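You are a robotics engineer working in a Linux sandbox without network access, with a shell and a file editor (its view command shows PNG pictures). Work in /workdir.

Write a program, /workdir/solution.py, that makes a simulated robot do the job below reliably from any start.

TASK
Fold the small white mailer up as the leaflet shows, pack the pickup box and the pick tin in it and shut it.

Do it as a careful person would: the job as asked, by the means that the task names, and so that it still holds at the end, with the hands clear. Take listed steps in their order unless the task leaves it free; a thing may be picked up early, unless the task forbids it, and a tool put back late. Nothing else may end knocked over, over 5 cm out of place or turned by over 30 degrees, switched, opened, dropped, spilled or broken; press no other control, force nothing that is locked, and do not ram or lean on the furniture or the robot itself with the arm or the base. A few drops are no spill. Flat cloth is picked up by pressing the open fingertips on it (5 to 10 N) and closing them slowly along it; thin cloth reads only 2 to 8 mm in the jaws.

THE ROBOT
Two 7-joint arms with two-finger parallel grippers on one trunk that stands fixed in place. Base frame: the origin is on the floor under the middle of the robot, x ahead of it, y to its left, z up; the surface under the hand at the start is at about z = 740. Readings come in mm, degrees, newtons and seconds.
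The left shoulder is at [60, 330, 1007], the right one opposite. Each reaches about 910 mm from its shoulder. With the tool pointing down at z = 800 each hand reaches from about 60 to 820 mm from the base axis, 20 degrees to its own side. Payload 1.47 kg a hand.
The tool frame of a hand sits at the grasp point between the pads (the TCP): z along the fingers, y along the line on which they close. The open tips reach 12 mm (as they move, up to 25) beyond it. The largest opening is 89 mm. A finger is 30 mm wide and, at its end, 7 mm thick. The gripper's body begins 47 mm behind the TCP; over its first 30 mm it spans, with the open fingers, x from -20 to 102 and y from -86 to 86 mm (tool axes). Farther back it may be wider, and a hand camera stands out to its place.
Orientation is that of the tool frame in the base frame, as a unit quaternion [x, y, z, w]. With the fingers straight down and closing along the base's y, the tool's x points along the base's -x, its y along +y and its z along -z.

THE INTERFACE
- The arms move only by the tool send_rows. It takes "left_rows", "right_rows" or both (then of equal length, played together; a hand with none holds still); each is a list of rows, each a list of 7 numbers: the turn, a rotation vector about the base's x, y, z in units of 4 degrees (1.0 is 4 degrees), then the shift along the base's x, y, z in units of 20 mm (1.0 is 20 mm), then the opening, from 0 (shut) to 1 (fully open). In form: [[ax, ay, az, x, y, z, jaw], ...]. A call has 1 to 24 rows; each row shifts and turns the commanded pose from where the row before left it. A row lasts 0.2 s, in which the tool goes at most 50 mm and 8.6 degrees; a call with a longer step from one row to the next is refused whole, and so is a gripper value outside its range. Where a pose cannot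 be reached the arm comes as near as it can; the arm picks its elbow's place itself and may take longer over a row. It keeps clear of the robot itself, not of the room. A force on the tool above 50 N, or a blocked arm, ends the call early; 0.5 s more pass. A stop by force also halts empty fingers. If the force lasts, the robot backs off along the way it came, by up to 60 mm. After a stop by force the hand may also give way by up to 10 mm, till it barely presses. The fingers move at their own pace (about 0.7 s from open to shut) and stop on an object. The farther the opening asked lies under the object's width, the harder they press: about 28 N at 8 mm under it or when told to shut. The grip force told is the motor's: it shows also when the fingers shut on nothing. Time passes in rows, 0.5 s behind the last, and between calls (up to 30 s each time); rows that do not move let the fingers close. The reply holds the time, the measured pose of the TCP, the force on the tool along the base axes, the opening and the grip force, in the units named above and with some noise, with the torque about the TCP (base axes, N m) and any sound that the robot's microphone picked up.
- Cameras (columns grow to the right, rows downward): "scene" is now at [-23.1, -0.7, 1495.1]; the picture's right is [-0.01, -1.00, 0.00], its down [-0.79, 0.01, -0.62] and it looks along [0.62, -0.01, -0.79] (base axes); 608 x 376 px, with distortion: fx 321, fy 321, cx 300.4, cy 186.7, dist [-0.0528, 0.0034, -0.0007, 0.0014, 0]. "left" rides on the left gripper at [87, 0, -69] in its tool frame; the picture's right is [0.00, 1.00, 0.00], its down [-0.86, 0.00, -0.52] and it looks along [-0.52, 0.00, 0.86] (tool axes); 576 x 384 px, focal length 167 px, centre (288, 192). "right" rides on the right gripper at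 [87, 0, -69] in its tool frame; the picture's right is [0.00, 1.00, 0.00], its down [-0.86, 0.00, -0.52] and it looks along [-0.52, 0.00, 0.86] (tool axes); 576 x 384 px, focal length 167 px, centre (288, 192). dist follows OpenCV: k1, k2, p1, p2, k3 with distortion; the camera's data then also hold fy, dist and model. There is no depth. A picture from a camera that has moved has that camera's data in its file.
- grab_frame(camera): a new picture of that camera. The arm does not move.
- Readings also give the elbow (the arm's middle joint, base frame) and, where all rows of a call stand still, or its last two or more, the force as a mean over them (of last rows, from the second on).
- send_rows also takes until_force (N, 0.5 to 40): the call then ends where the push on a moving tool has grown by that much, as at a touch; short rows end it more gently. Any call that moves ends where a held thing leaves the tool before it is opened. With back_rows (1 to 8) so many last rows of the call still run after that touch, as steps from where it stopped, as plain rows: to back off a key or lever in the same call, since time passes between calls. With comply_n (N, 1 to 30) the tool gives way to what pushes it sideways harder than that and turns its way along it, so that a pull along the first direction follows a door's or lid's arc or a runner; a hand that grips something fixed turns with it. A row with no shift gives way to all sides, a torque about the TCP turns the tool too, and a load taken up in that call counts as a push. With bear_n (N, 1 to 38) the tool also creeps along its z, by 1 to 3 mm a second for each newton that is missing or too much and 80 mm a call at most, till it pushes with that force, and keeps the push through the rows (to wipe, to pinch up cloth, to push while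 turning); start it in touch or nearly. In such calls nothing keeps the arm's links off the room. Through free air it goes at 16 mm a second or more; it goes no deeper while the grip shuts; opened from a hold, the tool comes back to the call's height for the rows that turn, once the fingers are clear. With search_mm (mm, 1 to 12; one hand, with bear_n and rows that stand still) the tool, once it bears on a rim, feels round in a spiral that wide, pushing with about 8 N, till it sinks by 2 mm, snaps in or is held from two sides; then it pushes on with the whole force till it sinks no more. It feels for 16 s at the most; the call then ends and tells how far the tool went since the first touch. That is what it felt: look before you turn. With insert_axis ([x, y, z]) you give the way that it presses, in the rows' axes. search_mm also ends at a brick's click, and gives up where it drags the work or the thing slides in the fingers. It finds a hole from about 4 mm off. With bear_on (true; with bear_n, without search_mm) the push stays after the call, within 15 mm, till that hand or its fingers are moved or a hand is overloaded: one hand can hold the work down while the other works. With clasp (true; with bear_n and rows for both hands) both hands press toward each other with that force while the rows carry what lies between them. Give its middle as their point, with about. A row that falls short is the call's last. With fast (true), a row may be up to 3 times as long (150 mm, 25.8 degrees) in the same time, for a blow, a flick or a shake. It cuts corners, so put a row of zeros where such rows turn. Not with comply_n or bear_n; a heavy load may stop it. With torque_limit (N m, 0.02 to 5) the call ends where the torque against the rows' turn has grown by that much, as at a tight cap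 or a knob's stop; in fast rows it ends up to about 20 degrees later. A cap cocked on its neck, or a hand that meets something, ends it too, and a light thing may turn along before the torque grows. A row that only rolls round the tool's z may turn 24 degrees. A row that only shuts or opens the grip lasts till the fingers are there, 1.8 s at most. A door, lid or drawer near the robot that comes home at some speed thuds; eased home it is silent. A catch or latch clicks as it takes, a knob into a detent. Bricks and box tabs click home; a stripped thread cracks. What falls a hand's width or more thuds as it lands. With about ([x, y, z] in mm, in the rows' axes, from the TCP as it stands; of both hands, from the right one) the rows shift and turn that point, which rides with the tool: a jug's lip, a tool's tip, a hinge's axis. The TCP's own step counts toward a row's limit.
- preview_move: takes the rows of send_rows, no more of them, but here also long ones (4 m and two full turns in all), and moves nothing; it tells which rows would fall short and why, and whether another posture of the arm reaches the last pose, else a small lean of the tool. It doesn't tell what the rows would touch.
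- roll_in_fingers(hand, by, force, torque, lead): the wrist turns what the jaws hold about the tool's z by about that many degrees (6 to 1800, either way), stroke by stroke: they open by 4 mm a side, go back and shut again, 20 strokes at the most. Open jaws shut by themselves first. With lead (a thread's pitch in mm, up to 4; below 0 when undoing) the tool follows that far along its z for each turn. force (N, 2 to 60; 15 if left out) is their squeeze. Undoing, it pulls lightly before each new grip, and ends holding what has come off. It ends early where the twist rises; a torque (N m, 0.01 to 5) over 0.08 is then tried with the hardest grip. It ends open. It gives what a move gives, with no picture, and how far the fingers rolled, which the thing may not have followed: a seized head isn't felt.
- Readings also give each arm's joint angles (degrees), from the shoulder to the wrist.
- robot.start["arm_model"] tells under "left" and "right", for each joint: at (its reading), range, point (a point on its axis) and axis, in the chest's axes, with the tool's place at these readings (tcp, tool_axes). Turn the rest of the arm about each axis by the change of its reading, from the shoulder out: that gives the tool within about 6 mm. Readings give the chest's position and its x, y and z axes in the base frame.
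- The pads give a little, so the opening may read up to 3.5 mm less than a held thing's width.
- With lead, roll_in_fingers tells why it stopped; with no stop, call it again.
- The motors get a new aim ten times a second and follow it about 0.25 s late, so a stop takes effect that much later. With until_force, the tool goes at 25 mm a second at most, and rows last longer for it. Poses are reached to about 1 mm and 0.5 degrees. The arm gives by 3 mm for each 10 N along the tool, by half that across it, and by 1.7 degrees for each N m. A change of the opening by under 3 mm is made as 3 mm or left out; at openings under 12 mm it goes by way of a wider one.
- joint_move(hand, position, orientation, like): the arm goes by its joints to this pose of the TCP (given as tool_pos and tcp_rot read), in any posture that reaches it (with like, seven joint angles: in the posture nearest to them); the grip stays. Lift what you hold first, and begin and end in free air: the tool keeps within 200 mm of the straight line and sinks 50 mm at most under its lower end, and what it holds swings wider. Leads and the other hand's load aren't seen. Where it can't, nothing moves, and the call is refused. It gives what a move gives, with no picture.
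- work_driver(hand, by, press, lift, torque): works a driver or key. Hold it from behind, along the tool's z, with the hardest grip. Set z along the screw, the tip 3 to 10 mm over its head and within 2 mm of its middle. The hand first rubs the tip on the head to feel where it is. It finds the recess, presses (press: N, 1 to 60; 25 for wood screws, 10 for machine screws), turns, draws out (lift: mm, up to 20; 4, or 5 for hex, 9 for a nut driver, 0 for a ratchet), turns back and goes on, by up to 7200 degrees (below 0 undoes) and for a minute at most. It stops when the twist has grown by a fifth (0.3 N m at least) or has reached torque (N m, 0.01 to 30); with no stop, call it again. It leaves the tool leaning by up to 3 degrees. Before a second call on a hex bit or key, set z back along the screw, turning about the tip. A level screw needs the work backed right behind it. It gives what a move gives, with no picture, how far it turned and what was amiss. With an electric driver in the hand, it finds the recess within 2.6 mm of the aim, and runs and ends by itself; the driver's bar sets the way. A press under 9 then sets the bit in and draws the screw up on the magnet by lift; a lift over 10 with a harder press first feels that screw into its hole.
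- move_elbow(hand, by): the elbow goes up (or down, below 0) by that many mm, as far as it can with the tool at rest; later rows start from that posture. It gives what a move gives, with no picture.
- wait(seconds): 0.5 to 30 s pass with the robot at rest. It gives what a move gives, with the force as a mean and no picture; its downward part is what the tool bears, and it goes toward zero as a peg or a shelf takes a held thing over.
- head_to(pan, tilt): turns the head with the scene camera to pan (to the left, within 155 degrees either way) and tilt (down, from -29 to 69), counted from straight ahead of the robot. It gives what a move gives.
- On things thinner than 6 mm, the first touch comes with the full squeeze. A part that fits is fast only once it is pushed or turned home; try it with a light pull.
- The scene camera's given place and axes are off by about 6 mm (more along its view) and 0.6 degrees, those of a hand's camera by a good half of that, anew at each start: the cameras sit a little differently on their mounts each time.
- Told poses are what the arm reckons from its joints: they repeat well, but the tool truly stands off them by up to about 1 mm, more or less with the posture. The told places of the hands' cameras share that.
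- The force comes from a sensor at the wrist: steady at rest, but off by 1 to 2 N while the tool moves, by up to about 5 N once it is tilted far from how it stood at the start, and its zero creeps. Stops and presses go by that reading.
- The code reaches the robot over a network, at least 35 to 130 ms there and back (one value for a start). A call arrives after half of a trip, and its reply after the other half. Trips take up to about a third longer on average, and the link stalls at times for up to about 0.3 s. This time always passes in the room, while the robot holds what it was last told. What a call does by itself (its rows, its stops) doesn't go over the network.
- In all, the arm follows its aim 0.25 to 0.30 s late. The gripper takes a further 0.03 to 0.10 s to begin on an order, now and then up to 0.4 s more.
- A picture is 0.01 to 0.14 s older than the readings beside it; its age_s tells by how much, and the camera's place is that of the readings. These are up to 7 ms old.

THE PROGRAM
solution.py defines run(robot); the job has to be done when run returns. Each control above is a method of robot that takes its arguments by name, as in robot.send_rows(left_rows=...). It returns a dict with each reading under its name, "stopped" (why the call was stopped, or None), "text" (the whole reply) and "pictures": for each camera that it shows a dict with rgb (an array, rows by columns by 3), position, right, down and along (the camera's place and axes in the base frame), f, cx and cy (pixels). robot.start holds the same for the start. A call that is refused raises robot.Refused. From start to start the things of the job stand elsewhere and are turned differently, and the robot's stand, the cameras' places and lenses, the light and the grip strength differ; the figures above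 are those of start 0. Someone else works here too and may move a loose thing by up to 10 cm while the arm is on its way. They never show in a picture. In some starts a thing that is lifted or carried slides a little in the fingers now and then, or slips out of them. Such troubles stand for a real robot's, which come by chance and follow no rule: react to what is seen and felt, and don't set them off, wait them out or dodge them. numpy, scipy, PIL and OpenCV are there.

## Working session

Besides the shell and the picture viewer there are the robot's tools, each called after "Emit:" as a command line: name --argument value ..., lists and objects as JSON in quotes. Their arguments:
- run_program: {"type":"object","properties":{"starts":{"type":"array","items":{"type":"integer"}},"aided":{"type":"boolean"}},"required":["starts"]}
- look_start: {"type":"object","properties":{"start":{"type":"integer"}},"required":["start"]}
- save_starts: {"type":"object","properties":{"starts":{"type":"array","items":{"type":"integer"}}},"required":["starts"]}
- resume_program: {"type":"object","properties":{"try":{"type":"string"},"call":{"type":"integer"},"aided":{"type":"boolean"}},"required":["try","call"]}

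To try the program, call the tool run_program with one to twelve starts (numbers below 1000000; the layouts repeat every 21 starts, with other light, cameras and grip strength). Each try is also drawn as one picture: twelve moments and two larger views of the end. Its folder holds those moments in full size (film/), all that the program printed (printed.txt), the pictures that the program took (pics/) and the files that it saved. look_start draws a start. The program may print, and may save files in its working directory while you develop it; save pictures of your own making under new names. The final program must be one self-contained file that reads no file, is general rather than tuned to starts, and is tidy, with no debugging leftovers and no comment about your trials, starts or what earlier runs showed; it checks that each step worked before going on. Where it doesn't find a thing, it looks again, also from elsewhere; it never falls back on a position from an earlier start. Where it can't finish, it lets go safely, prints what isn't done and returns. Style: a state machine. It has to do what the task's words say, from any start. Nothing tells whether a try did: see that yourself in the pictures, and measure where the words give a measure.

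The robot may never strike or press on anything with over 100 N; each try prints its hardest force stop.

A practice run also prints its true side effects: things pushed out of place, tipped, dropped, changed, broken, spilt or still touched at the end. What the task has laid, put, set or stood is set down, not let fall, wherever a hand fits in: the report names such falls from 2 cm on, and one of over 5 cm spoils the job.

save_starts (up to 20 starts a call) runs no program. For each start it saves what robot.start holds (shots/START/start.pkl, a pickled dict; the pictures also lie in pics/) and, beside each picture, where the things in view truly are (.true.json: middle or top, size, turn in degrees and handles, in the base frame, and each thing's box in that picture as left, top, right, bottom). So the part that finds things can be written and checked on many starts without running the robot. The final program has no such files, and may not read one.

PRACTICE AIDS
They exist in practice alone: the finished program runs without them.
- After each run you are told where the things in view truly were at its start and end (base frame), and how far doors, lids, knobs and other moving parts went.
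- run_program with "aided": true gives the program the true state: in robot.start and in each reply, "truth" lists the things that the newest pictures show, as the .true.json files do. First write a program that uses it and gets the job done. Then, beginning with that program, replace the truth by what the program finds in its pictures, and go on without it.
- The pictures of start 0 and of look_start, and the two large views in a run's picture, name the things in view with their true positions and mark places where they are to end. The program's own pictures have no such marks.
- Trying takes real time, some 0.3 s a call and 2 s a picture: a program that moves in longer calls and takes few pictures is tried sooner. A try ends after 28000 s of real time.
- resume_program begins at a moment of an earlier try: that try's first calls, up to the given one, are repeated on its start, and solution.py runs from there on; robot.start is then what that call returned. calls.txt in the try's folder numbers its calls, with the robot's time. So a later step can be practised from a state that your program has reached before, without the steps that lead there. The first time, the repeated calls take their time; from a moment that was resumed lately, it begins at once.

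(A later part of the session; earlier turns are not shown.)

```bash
        """Where a waypoint on the mailer gets to when the mailer moves to this place."""
        return Way(self.mailer.to_local(place.to_base(way.tip)), turn(Z, place.yaw - self.mailer.yaw) @ way.rot)

    def hold_for_back_wall(self):
        rot = upright(Y, -X, 35)
        self.arms.go(LEFT, Way((-40, 0, 110), rot, 0))
        self.arms.hold_down(LEFT, (-20, 0, CARD), rot, 22)

    def lift_lid(self):
        """Gets the jaws round the far edge and swings the lid up, which bends the back wall half way."""
        arms = self.arms
        arms.move({LEFT: [Way((-60, 60, 150), upright(Y), 0)], RIGHT: [Way((200, -40, 150), upright(Y), 0)]})
        if self.make_room(self.locate(*HANDS)):
            return self.state
        self.hold_for_back_wall()
        self.locate(RIGHT)
        arms.go(RIGHT, Way((295, 0, 60)))
        self.prise(RIGHT, 1, 0, 215, 7, 33)

        def radial(angle, radius):
            return vec(54 + radius * cosd(angle), 0, radius * sind(angle))

        arms.go(RIGHT, behind((290, 0, 60), 1, 25, 70, step=40).but(rows=3), behind((285, 0, 4.5), 1, 25, 70, step=20),
                *(behind(radial(angle, 212), 1, lean, 70, depth, 18)
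                  for angle, depth, lean in ((4, 11, 25), (12, 20, 28), (24, 26, 33), (36, 29, 36))))
        arms.go(RIGHT, Way(jaw=0))
        require(1.5 < arms.width(RIGHT) < 6, "the flap is not in the jaws")
        self.folds.update(back=45, lid=10)
        self.loose.add("back")
        arms.go(RIGHT, *(Way(radial(angle, 183), upright(Y, X, lean), step=25) for angle, lean in (
            (55, 30), (70, 18), (85, 6), (100, -5), (112, -10), (95, -3), (80, 10), (62, 28))))
        arms.go(RIGHT, Way(jaw=53), Way(radial(58, 235)), Way((260, 0, 150), upright(Y, X, 42), 0))
        return State.BACK_WALL

    def back_wall(self):
        arms = self.arms
        if self.setbacks[self.state]:
            arms.go(RIGHT, Way((260, 0, 150), upright(Y, X, 42), 0))
            self.hold_for_back_wall()
        arms.go(RIGHT, Way((230, 0, 60)), behind((150, 0, 38), 1, 42, step=40))
        self.crease(RIGHT, 1, 0, ((60, 42), (80, 42), (100, 42)), (163, 170, 176))
        self.folds.update({"back": 78, "lid": -25} | {("back ear", side): -30 for side in HANDS})
        arms.move({LEFT: [Way((-30, 0, 30)), Way((-135, 0, 70), upright(Y))],
                   RIGHT: [Way(), Way((200, 0, 110)), Way((220, 0, 270), upright(Y))]})
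        return State.FRONT_WALL

    def front_wall(self):
        arms = self.arms
        self.park(LEFT, self.mailer.yaw + 90)
        arms.move({LEFT: [Way((-135, 28, 150), upright(Y), 0)], RIGHT: [Way((150, -20, 270), upright(Y), 0)]})
        views = self.locate(*HANDS)
        if self.make_room(views):
            return self.state
        arms.go(RIGHT, Way((15, 28, 270)), Way((15, 28, 100)))
        arms.hold_down(RIGHT, (20, 28, CARD), upright(Y), 25)
        self.locate(LEFT)
        require(self.prise(LEFT, -1, 28, 58.4, 15, 48), "the front wall slipped off the finger")
        self.loose.add("front")
        arms.go(LEFT, Way((-140, -50, 30), upright(Y, -X, 45)), behind((-122, -50, 13), -1, 45, step=10))
        self.crease(LEFT, -1, -50, ((14, 45), (25, 45), (40, 45), (60, 42), (80, 42), (100, 42)), (163,))
        self.folds.update({"front": 85} | {("front ear", side): -25 for side in HANDS})
        arms.move({LEFT: [Way(), Way((-110, -50, 100), upright(Y), 40)],
                   RIGHT: [Way((10, 28, 60)), Way((10, 28, 270)), Way((220, -40, 270))]})
        return State.SQUARE_UP

    def square_up(self):
        """Draws the mailer by its front wall to where it stands square before the robot."""
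        arms, goal = self.arms, self.layout.square
        arms.go(LEFT, Way((-60, 45, 130), upright(Y), 40))
        self.locate(LEFT)
        grip = Way((-57, 45, 20), upright(Y))
        arms.go(LEFT, Way((-59, 45, 90)), grip.but(step=20), Way(jaw=0))
        require(1.5 < arms.width(LEFT) < 6, "the front wall is not in the jaws")
        arms.go(LEFT, *(self.carried(grip, self.mailer.toward(goal, share)) for share in np.linspace(0, 1, 12)[1:]))
        self.mailer = arms.frame = goal
        self.folds["front"] = 89
        arms.go(LEFT, Way(jaw=27), Way(rows=2), Way((-57, 45, 130), step=25))
        return State.RIGHT_EARS

    # ---- the ears and the side walls

    def look_from_both_sides(self):
        """Locates the mailer with both hands free, after moving aside whatever is in the way."""
        for _ in range(3):
            for hand in HANDS:
                self.park(hand)
            self.arms.move({hand: [self.lookout(hand)] for hand in HANDS})
            if not self.make_room(self.locate(*HANDS)):
                break

    def ears(self, side, following):
        arms = self.arms
        self.look_from_both_sides()
        self.steady(-side)
        self.locate(side)
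        for end in (1, -1):
            arms.go(side, Way((end * 60, side * 190, 100), on_ear(side, end, 0).rot, 0),
                    Way((end * 108, side * 185, 45)), Way((end * 108, side * 124, 30)),
                    *(on_ear(side, end, angle) for angle in (0, 30, 60, 90, 120, 145, 163)))
            arms.go(side, *(on_ear(side, end, angle, 20) for angle in (145, 120, 90, 65)),
                    Way((end * 25, side * 150, 45)), Way((0, side * 170, 100)))
        arms.move({side: [self.lookout(side)], -side: [Way((0, -side * 45, 60)), Way((0, -side * 90, 130))]})
        self.folds.update({"front": 81, "back": 73, ("front ear", side): 80, ("back ear", side): 80})
        views = self.locate(side)
        require(all(self.bare(views, {(ear, side): -10}) for ear in ("front ear", "back ear")), "an ear still stands out")
        return following

    def raise_side_wall(self, side):
        """Lifts the flat side wall by its edge, stands it up, and takes its top between the open jaws."""
        arms = self.arms

        def at(w, z, lean=0, step=15):
            return at_side_wall(side, w, z, lean, step)

        def arc(angle, lean, radius=85):
            return at(88.2 + radius * cosd(angle), 1.5 + radius * sind(angle), lean)

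        arms.go(side, Way((0, side * 240, 140), upright(X)), at(225, 130, step=40), at(219, 8, step=40))
        arms.go(side, at(219, -1.5, step=4), at(205, -1.5, step=4))
        arms.go(side, at(205, 10, step=3), at(204, 21, step=4))
        arms.go(side, at(199, 22, 34), at(190, 22, 34, 6), arc(15, 34), arc(30, 34), arc(45, 34), arc(60, 34),
                arc(75, 30), arc(90, 20, 88), arc(100, 10, 92), at(62, 93))
        arms.go(side, Way((0, side * 69, 93), upright(-X), 0))
        arms.go(side, *(astride(side, 69, 93, 69 + jaw) for jaw in (12, 25, 38, 50)), astride(side, 52, 82, 102, step=10))

    def roll_inner_wall(self, side):
        """Rolls the inner wall over the ears and pinches it low down, so that its tabs drop into their slots."""
        arms = self.arms
        arms.go(side, *(astride(side, *station) for station in (
            (45, 72, 98, 5), (43, 64, 94, 15), (43, 60, 90, 20), (42, 44, 90, 15), (47, 30, 90, 10), (54, 18, 90, 5),
            (58, 10, 90), (60, 6, 90))))
        arms.go(side, astride(side, 66, 6, 90), astride(side, 72, 6, 90).but(rows=2), astride(side, 77, 6, 90).but(rows=2))
        arms.go(side, astride(side, 80, 6, 90).but(jaw=0, rows=2))
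        require(7 < arms.width(side) < 13, "the side wall is not doubled between the jaws")
        arms.go(side, astride(side, 60, 7, 100).but(rows=2), astride(side, 60, 90, 100, step=25))
        self.folds.update({"front": 90, "back": 90} | {(name, side): 90 for name in (
            "outer", "top", "inner", "front ear", "back ear")})
        self.loose = {"lid"} | {(ear, hand) for ear in ("front ear", "back ear") for hand in HANDS}

    def seat(self, side, force):
        """Presses on the top of a side wall, which drives its tabs home."""
        rot = upright(-X, side * Y, 15)
        self.arms.go(side, Way((0, side * 81, 110), rot, 0))
        self.arms.hold_down(side, (0, side * 84, RIM), rot, force)

    def check_side_wall(self, side):
        self.arms.go(side, Way((0, side * 90, 150), upright(-X), 0))
        sprung = {("outer", side): 50, ("top", side): 40, ("inner", side): 60}
        require(self.bare(self.locate(side), sprung), "the side wall sprang open")

    def left_wall(self):
        arms = self.arms
        self.look_from_both_sides()
        self.steady(RIGHT)
        self.locate(LEFT)
        self.raise_side_wall(LEFT)

        # The right hand draws its two ears together, which stands both end walls upright.
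        def brace(u, z, jaw, step=40):
            return jaws_at((u, -86, z), upright(-Y), jaw, step)

        arms.go(RIGHT, Way((0, -35, 40)), Way((0, -55, 78), upright(-Y)), brace(3, 74, 88), brace(3, 68, 88),
                brace(2, 52, 88, 5))
        arms.go(RIGHT, brace(1, 50, 80), brace(0, 48, 72), brace(-1, 47, 64), brace(-2, 46, 56), brace(-3, 45, 50),
                Way(rows=2))
        self.roll_inner_wall(LEFT)
        arms.go(RIGHT, Way((0, -86, 75)), Way((0, -140, 130), jaw=0))
        self.check_side_wall(LEFT)
        return State.RIGHT_WALL

    def right_wall(self):
        self.park(RIGHT)
        self.park(LEFT, -170)
        self.arms.move({LEFT: [Way((0, 90, 150), upright(-X), 0)], RIGHT: [self.lookout(RIGHT)]})
        if self.make_room(self.locate(*HANDS)):
            return self.state
        self.seat(LEFT, 25)
        self.locate(RIGHT)
        self.raise_side_wall(RIGHT)
        self.roll_inner_wall(RIGHT)
        self.seat(RIGHT, 22)
        self.arms.move({hand: [Way((0, hand * 88, 100), step=20), Way((0, hand * 200, 150))] for hand in HANDS})
        self.check_side_wall(RIGHT)
        return State.PACK_BOX

    # ---- packing

    def pack(self, item, v):
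        """Sets an item down in the mailer, lengthwise from front to back; gives the hand that did."""
        arms = self.arms
        hand = self.pick(item)
        arms.go(hand, Way((0, 0, 100), step=25), holding=True)
        arms.frame = self.mailer
        arms.go(hand, Way((0, hand * 170, 100), upright(heading(hand * -160))), Way((2, v, 100), upright(-X)),
                Way(rows=2), holding=True)
        self.locate(hand)
        arms.go(hand, Way((2, v, 78), upright(-X)), holding=True)
        self.set_down(hand, item, (2, v, CARD))
        return hand

    def packed(self, hand, item):
        """Draws the hand out and looks whether the item lies in the mailer."""
        self.arms.go(hand, Way(vec(*self.arms.aim(hand).tip[:2], 110), step=25), Way((30, 0, 130), jaw=OPEN), Way(rows=2))
        view = self.locate(hand)[0]
        floor = view.covering(self.mailer.to_base(rectangle(-52, 52, -79, 79) + 20 * Z)) > 0
        require(np.sum(view.marked(item.mark) & floor) > 0.04 * floor.sum(), f"the {item.name} is not in the mailer")
        del self.items[item]
        self.arms.go(hand, Way((0, hand * 150, 150), jaw=0))

    def pack_box(self):
        hand = self.pack(BOX, 15)
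        self.arms.go(hand, Way((2, -22, 47), jaw=0, rows=3), Way((2, -22, 9), step=15), Way((2, 15, 9), step=8),
                     Way((2, 7, 12)))
        self.packed(hand, BOX)
        return State.PACK_TIN

    def pack_tin(self):
        self.packed(self.pack(TIN, -16), TIN)
        return State.WINGS

    # ---- the lid

    def fold_wing(self, side, jaw):
        """Sweeps a wing round with the front pad and squeezes it against the lid, to this opening."""
        def at(w, depth, opening, step=15):
            return beside_lid(side, 92, w, depth, opening, step=step)

        arc = [at(77.2 + 38 * cosd(a) + 1.5 * sind(a), 38 * sind(a) - 1.5 * cosd(a) - lag, 56)
               for a, lag in ((0, 8), (25, 7), (50, 7), (75, 7), (95, 3), (115, 0))]
        self.arms.go(side, at(150, -14, 20, 40), at(114, -14, 20), *arc, at(48, 33, 54), at(44, 24, 36))
        self.arms.go(side, at(44, 17, 22).but(rows=2), at(44, max(jaw, 8.5) - 1.5, max(jaw, 8.5)).but(jaw=jaw, rows=3))

    def leave_wing(self, side):
        self.arms.go(side, *(beside_lid(side, 92, *station, step=20) for station in (
            (46, 28, 38), (70, 40, 54), (100, 40, 54), (150, 30, 54))))

    def wings(self):
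        arms = self.arms
        for hand in HANDS:
            self.park(hand, -135)
        arms.move({hand: [Way((0, hand * 170, 140), upright(heading(hand * -160)), 0)] for hand in HANDS})
        self.locate(*HANDS)
        tilt = 90 - self.folds["lid"]
        arms.move({LEFT: [beside_lid(LEFT, tilt, 170, 20, 36, step=40)],
                   RIGHT: [beside_lid(RIGHT, 92, 170, -14, 20, step=40)]})

        def pinch(angle):
            return beside_lid(LEFT, angle, 64, 1.5, 3, 60, 40).but(jaw=0)

        arms.go(LEFT, beside_lid(LEFT, tilt, 64, 20, 36, 60, 30), pinch(tilt).but(rows=3))
        require(1.5 < arms.width(LEFT) < 5.5, "the lid is not in the jaws")
        arms.go(LEFT, *(pinch(angle) for angle in np.linspace(tilt, 92, 4)[1:]))
        self.folds["lid"] = -3
        self.fold_wing(RIGHT, 0)
        require(5.5 < arms.width(RIGHT) < 12, "the right wing is not folded in the jaws")
        arms.go(LEFT, beside_lid(LEFT, 92, 64, 20, 40, 60), beside_lid(LEFT, 92, 150, 20, 40, step=40))
        self.fold_wing(LEFT, 14)
        self.leave_wing(LEFT)
        self.folds.update({("wing", LEFT): 88, ("wing", RIGHT): 100})
        return State.SHUT_LID

    def shut_lid(self):
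        arms = self.arms

        def rear_pad(fold, clear, slope, step=15):
            point = on_flap(92, fold, 37, clear)
            return spanning(point, point - 40 * backward(slope), step)

        def front_pad(fold, clear, slope):
            point = on_flap(92, fold, 33, clear)
            return spanning(point + 50 * backward(slope), point, 15)

        def on_top(tilt, slope, step=6):
            point = on_lid(tilt, 78, 0, -1.5)
            return spanning(point, point - 36 * backward(slope), step)

        # While the right hand keeps the lid up, the left creases the flap and takes it over.
        first = rear_pad(0, 20, 20, 40)
        arms.go(LEFT, first.but(tip=first.tip + (0, 120, 40)), first.but(tip=first.tip + 40 * Z), first,
                *(rear_pad(*station) for station in ((0, 3, 20), (15, 0, 20), (30, 0, 15), (50, 0, 5), (70, 0, 0),
                                                     (85, 0, -8), (104, 0, -15))))
        arms.go(LEFT, rear_pad(75, 0, 0), rear_pad(50, 5, 5), rear_pad(40, 12, 10))
        arms.go(LEFT, front_pad(45, 10, 15), front_pad(60, 3, 15), front_pad(80, 0, 15), front_pad(95, 0, 18),
                over_crease(92, 108))
        self.leave_wing(RIGHT)

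        # The right hand backs the mailer up as the left brings the lid down and the flap in behind the front wall.
        stop = against(vec(55.5, 0, 38), X, tool(vec(-0.55, 1.1, -1), X))
        arms.go(RIGHT, stop.but(tip=stop.tip + (30, -150, 60)), Way(stop.tip + 20 * X), Way(stop.tip + 2 * X, step=10))
        arms.go(LEFT, *(over_crease(*station) for station in ((80, 110), (65, 110), (50, 113), (40, 115), (32, 116),
                                                              (26, 116), (21, 115))))
        arms.go(LEFT, on_top(16, -27), on_top(10, -13), on_top(4, 4), on_top(0, 12), on_top(-4, 12).but(rows=3))
        arms.go(LEFT, on_top(10, 12), on_top(40, 12, 20), Way((0, 150, 170), upright(-Y)))
        arms.go(RIGHT, Way(stop.tip + (20, -40, 20)), Way(stop.tip + (10, -170, 100)))
        self.folds.update(lid=90, flap=90)
        for hand in HANDS:
            self.park(hand)
        arms.move({hand: [self.lookout(hand)] for hand in HANDS})
        require(self.bare(self.locate(*HANDS), {"lid": 50, "flap": 30}), "the lid sprang open")
        for hand in HANDS:
            self.park(hand)
        return State.DONE


def run(robot):
    Job(robot).run()
E
python3 - <<'E'
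import re
p='/workdir/src/p3_eyes.py'; s=open(p).read()
s=s.replace('''    def __init__(self, camera, picture, mounts):
        self.camera, self.picture, self.mounts = camera, picture, mounts''','''    def __init__(self, camera, picture, mounts, edge=None):
        self.camera, self.picture, self.mounts = camera, picture, mounts''')
a=s.index("        self.warmth = np.log"); b=s.index("    def project(")
s=s[:a]+'''        self.edge = edge or table_edge(self)
        table = self.project(Chart((self.edge + 15, self.edge + 290), (-450, 450), 6).points)
        self.warmth, self.green = np.log(self.rgb[..., 0] / self.rgb[..., 2]), np.log(self.rgb[..., 1] / self.rgb[..., 0])
        warmth, green, red = (sampled(image, table) for image in (self.warmth, self.green, self.rgb[..., 0]))
        require(np.isfinite(warmth).sum() > 100, "the table is out of the camera's view")
        lit = red > 0.6 * np.nanpercentile(red, 80)
        wood = lit & (np.abs(warmth - np.percentile(warmth[lit], 80)) < 0.12)
        self.warmth -= np.median(warmth[wood])
        self.green -= np.median(green[wood])
        self.brightness = self.rgb.max(-1) / np.median(red[wood])
        self.dark = self.brightness < 0.27

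'''+s[b:]
s=s.replace('''    def facing(self''','''    def marked(self, mark):
        """The pixels in the colour that tells an item from all else on the table."""
        if mark == "teal":
            return (self.green > 0.4) & ~self.dark
        return (self.warmth > 0.25) & (self.green < -0.1) & (self.brightness > 0.55)

    def share_of(self, item, place):
        """How much of the item's silhouette at this place has its colour."""
        inside = self.silhouette(item.faces, place) > 0
        return np.sum(self.marked(item.mark) & inside) / max(inside.sum(), 1)

    def covering(self, outline):
        """The pixels within a polygon in the base frame, as far as it lies before the camera."""
        points = np.vstack([np.linspace(a, b, 30) for a, b in zip(outline, np.roll(outline, -1, 0))])
        ahead = points[(points - self.position) @ self.axes[2] > 15]
        return painted(self.dark.shape, [self.project(ahead)] if len(ahead) else [])

    def facing(self''')
s=s.replace("def search(self, faces, tint, near, span, yaws):","def search(self, faces, tint, near, span, yaws, mark=None):")
s=s.replace('''        patch, table = sampled(self.tinted(tint), pixels, 0), sampled(self.wooden(), pixels, 0)
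''','''        patch, table = sampled(self.tinted(tint), pixels, 0), sampled(self.wooden(), pixels, 0)
        weight = 1
        if mark:
            colour = sampled(self.marked(mark), pixels, 0) * (chart.x > self.edge)
            weight = np.minimum(4 * cv2.matchTemplate(cv2.blur(colour, (16, 16)), middle(stencil), cv2.TM_CCORR), 1)
''')
open(p,'w').write(s)
E
```

```text
(no output)
```

```bash
cd /workdir; ls; ls src; wc -l src/*.py; cat src/p1_base.py
```

```text
chk.py
e1.py
e2.py
fitc.py
geo.py
js.py
kin.py
lib.py
mk.py
mont.py
ortho.py
pics
rec.py
runs
shots
show.py
solution.py
src
start0
t.py
t2.py
top.py
tv.py
v
p1_base.py
p2_arms.py
p3_eyes.py
p4_plan.py
p5_job.py
  166 src/p1_base.py
  222 src/p2_arms.py
  214 src/p3_eyes.py
  107 src/p4_plan.py
  677 src/p5_job.py
 1386 total
"""Folds the small white mailer as its leaflet shows, packs the pickup box and the pick tin, and shuts it.

Lengths are in mm, angles in degrees, forces in N. Most moves are written in the mailer's frame: its origin
lies on the table under the middle of the base, u (x) points to the lid, v (y) to the left and z up;
w is the distance from the middle toward the side that is being worked on.
"""
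import math
import re
from collections import Counter
from enum import Enum, auto
from typing import NamedTuple

import cv2
import numpy as np
from scipy.optimize import least_squares
from scipy.spatial.transform import Rotation

TABLE = 740.0
X, Y, Z = np.eye(3)
LEFT, RIGHT = 1, -1
HANDS = (LEFT, RIGHT)
NAME = {LEFT: "left", RIGHT: "right"}


class Setback(Exception):
    """A step did not work out."""


def require(condition, complaint):
    if not condition:
        raise Setback(complaint)


# ---------------------------------------------------------------- geometry

def vec(*values):
    return np.array(values, float)


def unit(v):
    return np.asarray(v, float) / np.linalg.norm(v)


def sind(angle):
    return math.sin(math.radians(angle))


def cosd(angle):
    return math.cos(math.radians(angle))


def wrap(angle, period=360):
    return (angle + period / 2) % period - period / 2


def heading(angle):
    return vec(cosd(angle), sind(angle), 0)


def turn(axis, angle):
    return cv2.Rodrigues(unit(axis) * math.radians(angle))[0]


class Place(NamedTuple):
    """A frame that lies on the table."""
    x: float
    y: float
    yaw: float = 0.0

    @property
    def axes(self):
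        return turn(Z, self.yaw)

    def to_base(self, points):
        return np.asarray(points, float) @ self.axes.T + vec(self.x, self.y, TABLE)

    def to_local(self, points):
        return (np.asarray(points, float) - vec(self.x, self.y, TABLE)) @ self.axes

    def toward(self, other, share):
        return Place(self.x + share * (other.x - self.x), self.y + share * (other.y - self.y),
                     self.yaw + share * wrap(other.yaw - self.yaw))

    def distance(self, other):
        return math.hypot(other.x - self.x, other.y - self.y)


# ---------------------------------------------------------------- the things

CARD = 3.0
RIM = 62.0


def mailer_cut():
    """The blank's panels: name -> (parent, point on the crease, direction of the crease, outline when flat)."""
    def across(half):
        return half + [(u, -v) for u, v in reversed(half)]

    cut = {
        "base": (None, None, None, across([(-54, 88.2), (54, 88.2)])),
        "front": ("base", (-54, 0), Y, across([(-101.5, 0.1), (-104.5, 8), (-112.4, 11), (-112.4, 85), (-54, 85)])),
        "back": ("base", (54, 0), -Y, across([(54, 85), (113.2, 85)])),
        "lid": ("back", (113.2, 0), -Y, across([(113.2, 77.2), (218, 77.2)])),
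        "flap": ("lid", (218, 0), -Y, across([(218, 72), (254, 72), (265, 66), (270, 55)])),
    }
    ear = [(56.5, 85), (110, 85), (109.5, 108), (96, 133), (56.5, 133)]
    wing = [(114, 77.2), (116, 88), (122, 100), (132, 111), (146, 121), (159, 126), (192, 126), (210, 77.2)]
    for s in HANDS:
        for name, parent, w, outline in (
                ("front ear", "front", 85, [(-u, v) for u, v in ear]),
                ("back ear", "back", 85, ear),
                ("wing", "lid", 77.2, wing),
                ("outer", "base", 88.2, [(-56, 88.2), (56, 88.2), (56, 147.2), (-56, 147.2)]),
                ("top", ("outer", s), 147.2, [(-52, 147.2), (52, 147.2), (52, 154.1), (-52, 154.1)]),
                ("inner", ("top", s), 154.1, [(-52, 154.1), (52, 154.1), (48, 209.4), (-48, 209.4)])):
            cut[name, s] = (parent, (0, s * w), s * X, [(u, s * v) for u, v in outline])
    return cut


CUT = mailer_cut()


class Face(NamedTuple):
    """A flat face of a thing. The edges of a firm one are known well enough to measure the thing's place by."""
    corners: np.ndarray
    normal: np.ndarray
    firm: bool = True


def mailer_faces(folds, loose=()):
    """Both faces of each panel, with the creases bent by the angles in folds. Loose panels may stand otherwise."""
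    poses, faces = {}, []
    for name, (parent, point, axis, outline) in CUT.items():
        rot, shift, firm = poses.get(parent, (np.eye(3), vec(0, 0, CARD / 2), True))
        if folds.get(name):
            bend, pivot = turn(axis, folds[name]), vec(*point, 0)
            rot, shift = rot @ bend, rot @ (pivot - bend @ pivot) + shift
        firm = firm and name not in loose
        poses[name] = rot, shift, firm
        middle = np.c_[outline, np.zeros(len(outline))] @ rot.T + shift
        faces += [Face(middle + side * CARD / 2 * rot[:, 2], side * rot[:, 2], firm) for side in (1, -1)]
    return faces


def prism_faces(outline, height):
    low = np.c_[outline, np.zeros(len(outline))]
    high = low + height * Z
    return [Face(high, Z)] + [Face(np.array([low[i - 1], low[i], high[i], high[i - 1]]),
                                   unit(np.cross(low[i] - low[i - 1], Z))) for i in range(len(low))]


class Item(NamedTuple):
    """A thing to be packed. Its own x runs along the fingers' width, its y across the jaws."""
    name: str
    faces: list
    tint: tuple  # range of its warmth, see View
    width: float
    radius: float
    yaws: tuple  # the turns in which it looks different


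BOX = Item("pickup box", prism_faces([(46, 21), (-46, 21), (-46, -21), (46, -21)], 19), (-9, -0.25), 42, 50,
           tuple(range(-180, 0, 10)))
TIN = Item("pick tin", prism_faces([25 * heading(a)[:2] for a in range(0, 360, 15)], 16), (0.2, 9), 50, 25, (0,))
CARD_TINT = (-9, -0.2)
```

```bash
cd /workdir; cat src/p2_arms.py
```

```text
# ---------------------------------------------------------------- moving

TIP = 24.0  # from the TCP to the ends of the shut fingers
OPEN = 89.0
JOINT_STIFFNESS = vec(430, 520, 800, 800, 400, 400, 400)  # N m / rad


class Way(NamedTuple):
    """A waypoint: where the ends of the shut fingers are, the tool's axes and the opening. None: as before."""
    tip: object = None
    rot: object = None
    jaw: float = None
    step: float = 40.0  # the longest row
    rows: int = 1  # the fewest rows

    def but(self, **changes):
        return self._replace(**changes)


def tool(along, camera):
    """Tool axes with the fingers along one direction and the camera's side toward another."""
    z = unit(along)
    x = unit(camera - z * np.dot(camera, z))
    return np.column_stack([x, np.cross(z, x), z])


def upright(camera, toward=X, lean=0):
    """Fingers down, with the wrist leaning toward a direction."""
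    return turn(np.cross(Z, toward), lean) @ tool(-Z, camera)


def shortfall(jaw):
    """How far the finger ends draw back at this opening."""
    return 54.3 - math.sqrt(55 ** 2 - (jaw / 2 - 8.5) ** 2)


def jaws_at(point, rot, jaw, step=40.0):
    """The waypoint that has the middle between the open finger ends at this point."""
    return Way(np.asarray(point, float) + shortfall(jaw) * rot[:, 2], rot, jaw, step)


def against(point, normal, rot, step=40.0):
    """The waypoint at which the shut fingers rest at this point on a face with this normal."""
    a, b = rot[:, 0] @ normal, rot[:, 1] @ normal
    offset = 15 * math.tanh(5 * a) * rot[:, 0] + 7 * math.tanh(5 * b) * rot[:, 1]
    return Way(point + offset + normal * (15 * abs(a) + 7 * abs(b) - offset @ normal), rot, 0, step)


class Chain:
    """The kinematics of one arm in the base frame."""

    def __init__(self, start, hand):
        model, origin, axes = start["arm_model"][NAME[hand]], start["chest position"], np.array(start["chest axes"])
        self.zero, self.range = np.array(model["at"]), np.array(model["range"])
        self.points, self.axes = np.array(model["point"]) @ axes + origin, np.array(model["axis"]) @ axes
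        self.tcp = np.array(model["tcp"]) @ axes + origin
        self.rot = Rotation.from_matrix((np.array(model["tool_axes"]) @ axes).T).as_matrix()
        self.hand = hand

    def forward(self, joints):
        """The TCP, the tool's axes, and a point on each joint's axis and its direction."""
        rot, shift, points, axes = np.eye(3), np.zeros(3), np.zeros((7, 3)), np.zeros((7, 3))
        for i in range(7):
            points[i], axes[i] = rot @ self.points[i] + shift, rot @ self.axes[i]
            bend = turn(axes[i], joints[i] - self.zero[i])
            rot, shift = bend @ rot, bend @ (shift - points[i]) + points[i]
        return rot @ self.tcp + shift, rot @ self.rot, points, axes

    def posture(self, tcp, rot):
        """Joint angles for this pose with the elbow up and the wrist unflipped."""
        camera = self.hand * math.degrees(math.atan2(rot[1, 0], rot[0, 0]))
        wanted = vec(0, 20, 15, 110, 0, 50, wrap(camera + 35) - 15)
        joints = wanted.copy()
        for k in range(60):
            at, axes_now, points, axes = self.forward(joints)
            error = np.r_[(tcp - at) / 300, cv2.Rodrigues(rot @ axes_now.T)[0].ravel()]
            jacobian = np.vstack([np.cross(axes, at - points).T / 300, axes.T])
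            inverse = jacobian.T @ np.linalg.inv(jacobian @ jacobian.T + 1e-3 * np.eye(6))
            change = inverse @ error + (k < 45) * 0.3 * (np.eye(7) - inverse @ jacobian) @ np.radians(wanted - joints)
            joints += np.degrees(change * min(1, 0.4 / (np.abs(change).max() + 1e-9)))
            joints = np.clip(joints, self.range[:, 0] + 2, self.range[:, 1] - 2)
        return joints


class Arms:
    """Moves both arms along waypoints that are given in a frame on the table."""

    def __init__(self, robot):
        self.robot, self.reply = robot, robot.start
        self.frame = Place(0, 0)
        self.chains = {hand: Chain(robot.start, hand) for hand in HANDS}
        self.ordered = {hand: self.measured(hand) for hand in HANDS}
        self.jaws = {hand: self.width(hand) for hand in HANDS}
        self.clicks = 0

    def reading(self, hand, name):
        return np.asarray(self.reply[f"{NAME[hand]}_{name}"], float)

    def measured(self, hand):
        return self.reading(hand, "tool_pos"), Rotation.from_quat(self.reading(hand, "tcp_rot")).as_matrix()

    def width(self, hand):
        return float(self.reading(hand, "width"))

    def force(self, hand):
        return self.reading(hand, "contact_force") @ self.frame.axes

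    def local(self, tcp, rot):
        return self.frame.to_local(tcp + TIP * rot[:, 2]), self.frame.axes.T @ rot

    def in_base(self, way):
        rot = self.frame.axes @ way.rot
        return self.frame.to_base(way.tip) - TIP * rot[:, 2], rot

    def aim(self, hand):
        """The waypoint that the hand was last sent to."""
        return Way(*self.local(*self.ordered[hand]), self.jaws[hand])

    def tip(self, hand):
        """Where the hand's finger ends are."""
        return self.local(*self.measured(hand))[0]

    def give(self, hand, force):
        """How far the arm gives way to this force on the finger ends."""
        tcp, rot, points, axes = self.chains[hand].forward(self.reading(hand, "joint angles"))
        jacobian = (np.cross(axes, tcp + TIP * rot[:, 2] - points) @ self.frame.axes).T / 1000
        return 1000 * (jacobian / JOINT_STIFFNESS) @ jacobian.T @ force

    def rows_for(self, routes):
        """Cuts the hands' routes into rows that keep step with each other."""
        now, rows = {hand: self.aim(hand) for hand in routes}, []
        for k in range(max(map(len, routes.values()))):
            legs, count = {}, 1
            for hand, route in routes.items():
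                way, old = route[k] if k < len(route) else Way(), now[hand]
                new = Way(*(old[i] if way[i] is None else way[i] for i in range(3)))
                shift, spin = np.asarray(new.tip, float) - old.tip, Rotation.from_matrix(new.rot @ old.rot.T)
                legs[hand], now[hand] = (old, shift, spin.as_rotvec(), new.jaw), new.but(tip=old.tip + shift)
                count = max(count, way.rows, math.ceil(np.linalg.norm(shift) / way.step - 1e-6),
                            math.ceil(math.degrees(spin.magnitude()) / 7 - 1e-6))
            rows += [{hand: Way(old.tip + shift * i / count, cv2.Rodrigues(spin * i / count)[0] @ old.rot, jaw)
                      for hand, (old, shift, spin, jaw) in legs.items()} for i in range(1, count + 1)]
        return rows

    def send(self, rows, **options):
        """Plays up to 24 rows; tells why they were stopped, if they were."""
        lists, ordered, jaws = {}, dict(self.ordered), dict(self.jaws)
        for row in rows:
            for hand, way in row.items():
                (tcp, rot), (old_tcp, old_rot) = self.in_base(way), ordered[hand]
                spin = np.degrees(Rotation.from_matrix(rot @ old_rot.T).as_rotvec())
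                lists.setdefault(f"{NAME[hand]}_rows", []).append(
                    np.r_[spin / 4, (tcp - old_tcp) / 20, np.clip(way.jaw / OPEN, 0, 1)].tolist())
                ordered[hand], jaws[hand] = (tcp, rot), way.jaw
        self.reply = self.robot.send_rows(**lists, **options)
        self.ordered, self.jaws = ordered, jaws
        self.clicks += self.reply["text"].count("click")
        if self.reply["stopped"]:
            touch = "as much as was asked" in self.reply["text"]
            self.ordered.update({hand: self.measured(hand) for hand in (rows[0] if touch else HANDS)})
            return "touch" if touch else "loss" if "held thing" in self.reply["text"] else "block"
        return None

    def move(self, routes, holding=False, **options):
        """Takes the hands along their routes (hand -> waypoints). True if until_force ended the move."""
        rows = self.rows_for(routes)
        while rows:
            before = {hand: self.aim(hand) for hand in HANDS}
            stop = self.send(rows[:24], **options)
            if stop == "touch":
                return True
            require(stop != "block", "a hand was blocked")
            require(stop != "loss" or not holding, "the thing slipped out of the fingers")
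            if stop:  # Card that only lay between the open jaws has left them.
                done = int(re.search(r"stopped in row (\d+)", self.reply["text"])[1]) - 1
                rest = rows[done:]
                rows = self.rows_for({hand: [rest[0].get(hand, before[hand])] for hand in HANDS}) + rest[1:]
            else:
                rows = rows[24:]
        for hand in routes:
            if np.linalg.norm(self.tip(hand) - self.aim(hand).tip) > 10 + 1.5 * np.linalg.norm(self.force(hand)):
                self.ordered[hand] = self.measured(hand)
                raise Setback(f"the {NAME[hand]} hand fell short of its aim")
        return False

    def go(self, hand, *ways, **options):
        return self.move({hand: ways}, **options)

    def shift(self, hand, by, step=40.0, **options):
        return self.go(hand, Way(self.aim(hand).tip + by, step=step), **options)

    def repose(self, hand, way):
        """Takes a hand in free air to this waypoint, by its joints unless its posture is already about right."""
        tcp, rot = self.in_base(way)
        joints = self.chains[hand].posture(tcp, rot)
        if np.abs(joints - self.reading(hand, "joint angles")).max() > 35:
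            self.reply = self.robot.joint_move(hand=NAME[hand], position=tcp.tolist(), like=joints.tolist(),
                                               orientation=Rotation.from_matrix(rot).as_quat().tolist())
            self.ordered[hand] = self.measured(hand) if self.reply["stopped"] else (tcp, rot)
            require(not self.reply["stopped"], "a hand was blocked")
        else:
            self.go(hand, way)

    def push(self, hand, direction, force, zero):
        """Leans the fingers along direction until they push with this force more than at the reading zero."""
        for _ in range(2):
            missing = force + (self.force(hand) - zero) @ direction
            if abs(missing) < max(1.5, 0.15 * force):
                break
            self.shift(hand, self.give(hand, np.clip(missing, -force, force) * direction), step=4)
        return -(self.force(hand) - zero) @ direction

    def hold_down(self, hand, point, rot, force):
        """Presses the shut fingers down on the card at this point."""
        tip = np.asarray(point, float) + (15 * abs(rot[2, 0]) + 6.5 * abs(rot[2, 1])) * Z
        self.go(hand, Way(tip + 22 * Z, rot, 0), Way(tip + 8 * Z, step=14))
        zero = self.force(hand)
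        self.go(hand, Way(tip + 2 * Z), Way(tip - self.give(hand, force * Z), step=8))
        require(self.push(hand, -Z, force, zero) > force / 2 and abs(self.tip(hand)[2] - tip[2]) < 8,
                "the fingers did not come to bear on the mailer")
```

```bash
cd /workdir; cat src/p3_eyes.py
```

```text
# ---------------------------------------------------------------- seeing

class Chart:
    """A grid over the table's plane; rows run along x and columns along y."""

    def __init__(self, x_range, y_range, cell):
        self.low, self.cell = vec(x_range[0], y_range[0]), cell
        self.x, self.y = np.meshgrid(np.arange(*x_range, cell), np.arange(*y_range, cell), indexing="ij")
        self.points = np.stack([self.x, self.y, np.full(self.x.shape, TABLE)], -1)

    def cells(self, points):
        return ((np.asarray(points)[..., :2] - self.low) / self.cell)[..., ::-1]

    def cover(self, outlines):
        return painted(self.x.shape, [self.cells(outline) for outline in outlines])


def painted(shape, outlines):
    """A mask of the polygons, which are given as (column, row)."""
    mask = np.zeros(shape, np.uint8)
    for outline in outlines:
        cv2.fillPoly(mask, [np.round(np.clip(outline, -5000, 5000) * 16).astype(np.int32)], 1, shift=4)
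    return mask


def grown(mask, cells):
    return cv2.dilate(mask, cv2.getStructuringElement(cv2.MORPH_ELLIPSE, (2 * cells + 1, 2 * cells + 1)))


def sampled(image, pixels, outside=np.nan):
    flat = np.asarray(pixels, np.float32).reshape(-1, pixels.shape[-2], 2)
    values = cv2.remap(image.astype(np.float32), flat, None, cv2.INTER_LINEAR, borderValue=outside)
    return values.reshape(pixels.shape[:-1])


class View:
    """A picture. Its warmth is log(red / blue) less that of the wooden table: card is colder, the tin warmer."""

    def __init__(self, camera, picture, mounts, edge=None):
        self.camera, self.picture, self.mounts = camera, picture, mounts
        self.position = np.asarray(picture["position"], float)
        self.axes = Rotation.from_matrix([picture["right"], picture["down"], picture["along"]]).as_matrix()
        self.rgb = cv2.GaussianBlur(picture["rgb"].astype(np.float32), (0, 0), 0.6) + 2
        self.edge = edge or table_edge(self)
        table = self.project(Chart((self.edge + 15, self.edge + 290), (-450, 450), 6).points)
        self.warmth, self.green = np.log(self.rgb[..., 0] / self.rgb[..., 2]), np.log(self.rgb[..., 1] / self.rgb[..., 0])
        warmth, green, red = (sampled(image, table) for image in (self.warmth, self.green, self.rgb[..., 0]))
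        require(np.isfinite(warmth).sum() > 100, "the table is out of the camera's view")
        lit = red > 0.6 * np.nanpercentile(red, 80)
        wood = lit & (np.abs(warmth - np.percentile(warmth[lit], 80)) < 0.12)
        self.warmth -= np.median(warmth[wood])
        self.green -= np.median(green[wood])
        self.brightness = self.rgb.max(-1) / np.median(red[wood])
        self.dark = self.brightness < 0.27

    def project(self, points, mount=None):
        """Pixels of points in the base frame; mount tells how the camera sits off its told pose."""
        mount = self.mounts[self.camera] if mount is None else mount
        local = (points - self.position) @ (cv2.Rodrigues(np.radians(mount[3:]))[0] @ self.axes).T + mount[:3]
        depth = np.maximum(local[..., 2], 1)
        x, y = local[..., 0] / depth, local[..., 1] / depth
        lens = self.picture
        if lens.get("dist") is not None:
            k1, k2, p1, p2, k3 = lens["dist"]
            r = np.minimum(x * x + y * y, 3)
            scale = 1 + r * (k1 + r * (k2 + r * k3))
            x, y = (x * scale + 2 * p1 * x * y + p2 * (r + 2 * x * x),
                    y * scale + p1 * (r + 2 * y * y) + 2 * p2 * x * y)
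        return np.stack([lens["cx"] - 0.5 + lens["f"] * x, lens["cy"] - 0.5 + lens.get("fy", lens["f"]) * y], -1)

    def tinted(self, tint):
        return (self.warmth > tint[0]) & (self.warmth < tint[1]) & ~self.dark

    def wooden(self):
        return self.tinted((-0.16, 0.25))

    def marked(self, mark):
        """The pixels in the colour that tells an item from all else on the table."""
        if mark == "teal":
            return (self.green > 0.4) & ~self.dark
        return (self.warmth > 0.25) & (self.green < -0.1) & (self.brightness > 0.55)

    def share_of(self, item, place):
        """How much of the item's silhouette at this place has its colour."""
        inside = self.silhouette(item.faces, place) > 0
        return np.sum(self.marked(item.mark) & inside) / max(inside.sum(), 1)

    def covering(self, outline):
        """The pixels within a polygon in the base frame, as far as it lies before the camera."""
        points = np.vstack([np.linspace(a, b, 30) for a, b in zip(outline, np.roll(outline, -1, 0))])
        ahead = points[(points - self.position) @ self.axes[2] > 15]
        return painted(self.dark.shape, [self.project(ahead)] if len(ahead) else [])

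    def facing(self, faces, place):
        eye = place.to_local(self.position)
        return [face for face in faces if (eye - face.corners[0]) @ face.normal > 0]

    def silhouette(self, faces, place):
        return painted(self.dark.shape, [self.project(place.to_base(face.corners)) for face in faces])

    def outline(self, faces, place):
        """Points on the firm edges that stand out against the background, and their outward normals in the picture."""
        points, ahead = [], []
        for face in self.facing(faces, place):
            for a, b in zip(face.corners, np.roll(face.corners, 1, 0)) if face.firm else ():
                count = max(1, round(np.linalg.norm(b - a) / 5))
                points += [a + (b - a) * (k + 0.5) / count for k in range(count)]
                ahead += [unit(b - a)] * count
        points = np.array(points)
        pixels = self.project(place.to_base(points))
        along = self.project(place.to_base(points + ahead)) - pixels
        normals = along[:, ::-1] * (1, -1) / (np.linalg.norm(along, axis=1, keepdims=True) + 1e-9)
        mask = self.silhouette(self.facing(faces, place), place)
        plus, minus = (sampled(mask, pixels[:, None] + normals[:, None] * k * vec(2, 3.5, 5)[:, None]) for k in (1, -1))
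        outward, inward = (plus.max(1) < 0.2) & (minus[:, 0] > 0.8), (minus.max(1) < 0.2) & (plus[:, 0] > 0.8)
        keep = outward | inward
        return points[keep], (normals * np.where(outward, 1, -1)[:, None])[keep]

    def edges(self, pixels, normals, tint, span):
        """How far out along each normal the tint gives way to the table: nan where it doesn't, inf where hidden."""
        offsets = np.arange(-span - 2, span + 2.01, 0.5)
        probes = pixels[:, None] + normals[:, None] * offsets[:, None]
        sign = 1 if tint[1] < 0 else -1
        warmth = sampled(self.warmth, probes) * sign
        rise = np.nan_to_num(warmth[:, 6:-2] - warmth[:, 2:-6])
        rise[~(np.abs(warmth[:, 8:]) < 0.2)] = 0
        best = np.argmax(rise - 0.06 * np.abs(offsets[4:-4]) / span, 1)
        found = np.full(len(pixels), np.nan)
        for i in np.flatnonzero(rise[np.arange(len(best)), best] > 0.12):
            slope = np.diff(warmth[i, best[i]:best[i] + 9])
            if np.isfinite(slope).all():
                found[i] = np.average(offsets[best[i]:best[i] + 8] + 0.25, weights=np.maximum(slope, 0) ** 2)
        near = probes[:, np.abs(offsets) <= 3]
        found[~(sampled(self.dark, near).max(1) < 0.3)] = np.inf
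        return found

    def search(self, faces, tint, near, span, yaws, mark=None):
        """The place within span of near where a patch of that tint has the thing's shape, and the match (1 at best)."""
        size = max(np.abs(face.corners).max() for face in faces) * 1.2 + 40
        cell = 5 if size > 150 else 2.5
        chart = Chart((near.x - span - size, near.x + span + size), (near.y - span - size, near.y + span + size), cell)
        stencil = Chart((near.x - size, near.x + size), (near.y - size, near.y + size), cell)
        pixels = self.project(chart.points)
        patch, table = sampled(self.tinted(tint), pixels, 0), sampled(self.wooden(), pixels, 0)
        weight = 1
        if mark:
            colour = sampled(self.marked(mark), pixels, 0) * (chart.x > self.edge)
            weight = np.minimum(4 * cv2.matchTemplate(cv2.blur(colour, (16, 16)), middle(stencil), cv2.TM_CCORR), 1)
        best = (-1, near)
        for yaw in yaws:
            place = Place(near.x, near.y, yaw)
            shape = stencil.cover([self.shadow(place.to_base(face.corners)) for face in faces])
            ring, rim = grown(shape, 4) - shape, shape & grown(1 - shape, 6)
            inside, around = (cv2.matchTemplate(image, np.float32(mask / mask.sum()), cv2.TM_CCORR)
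                              for image, mask in ((patch, rim), (table, ring)))
            _, score, _, (column, row) = cv2.minMaxLoc(inside * around)
            best = max(best, (score, Place(near.x - span + row * cell, near.y - span + column * cell, yaw)))
        return best[1], best[0]

    def shadow(self, points):
        """Where the rays through these points meet the table."""
        drop = np.maximum(self.position[2] - points[:, 2:], 20)
        return self.position + (points - self.position) * (self.position[2] - TABLE) / drop


def fit(views, faces, tint, place, calibrate=False):
    """Lays the thing's outline on the edges in the views; gives its place and the share of the outline found there.

    With calibrate the cameras' mounts are fitted too, and kept if the outline is found.
    """
    mounts = dict(views[0].mounts)
    free = sorted({view.camera for view in views}) if calibrate else []
    spread = np.array([[6, 6, 6, 0.6, 0.6, 0.6] if camera == "scene" else [3.5, 3.5, 3.5, 0.4, 0.4, 0.4]
                       for camera in free]).ravel()
    guess = np.r_[place, np.zeros(len(spread))]

    def unpack(values):
        return Place(*values[:3]), mounts | {camera: values[3 + 6 * i:9 + 6 * i] for i, camera in enumerate(free)}

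    def misfit(values, marks):
        at, fitted = unpack(values)
        errors = [((view.project(at.to_base(points), fitted[view.camera]) - pixels) * normals).sum(1)
                  for view, points, pixels, normals in marks]
        return np.concatenate(errors + [values[3:] / spread * 0.5, (values[:3] - place) * 0.01])

    outlines = [view.outline(faces, place) for view in views]
    for span in (12, 8, 4, 3, 2):
        at, fitted = unpack(guess)
        marks, visible = [], 0
        for view, (points, normals) in zip(views, outlines):
            if len(points):
                pixels = view.project(at.to_base(points), fitted[view.camera])
                found = view.edges(pixels, normals, tint, span / 2 + 1 if view.camera == "scene" else span)
                good = np.isfinite(found)
                marks.append((view, points[good], (pixels + normals * np.nan_to_num(found, posinf=0)[:, None])[good],
                              normals[good]))
                visible += np.sum(~np.isinf(found))
        if sum(len(mark[1]) for mark in marks) < 12:
            return place, 0.0
        guess = least_squares(misfit, guess, loss="cauchy", f_scale=span / 4, args=(marks,), max_nfev=15).x
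    share = np.sum(np.abs(misfit(guess, marks)[:-3 - len(spread)]) < 1.3) / visible
    at, fitted = unpack(guess)
    if calibrate and share > 0.6:
        views[0].mounts.update(fitted)
    return at, share


def table_edge(view):
    """The x of the table's front edge, where the bright top begins."""
    chart = Chart((250, 620), (-350, 350), 2)
    red = sampled(view.rgb[..., 0], view.project(chart.points))
    return chart.x[2 + np.argmax(np.nanmedian(red[4:] - red[:-4], 1)), 0]
```

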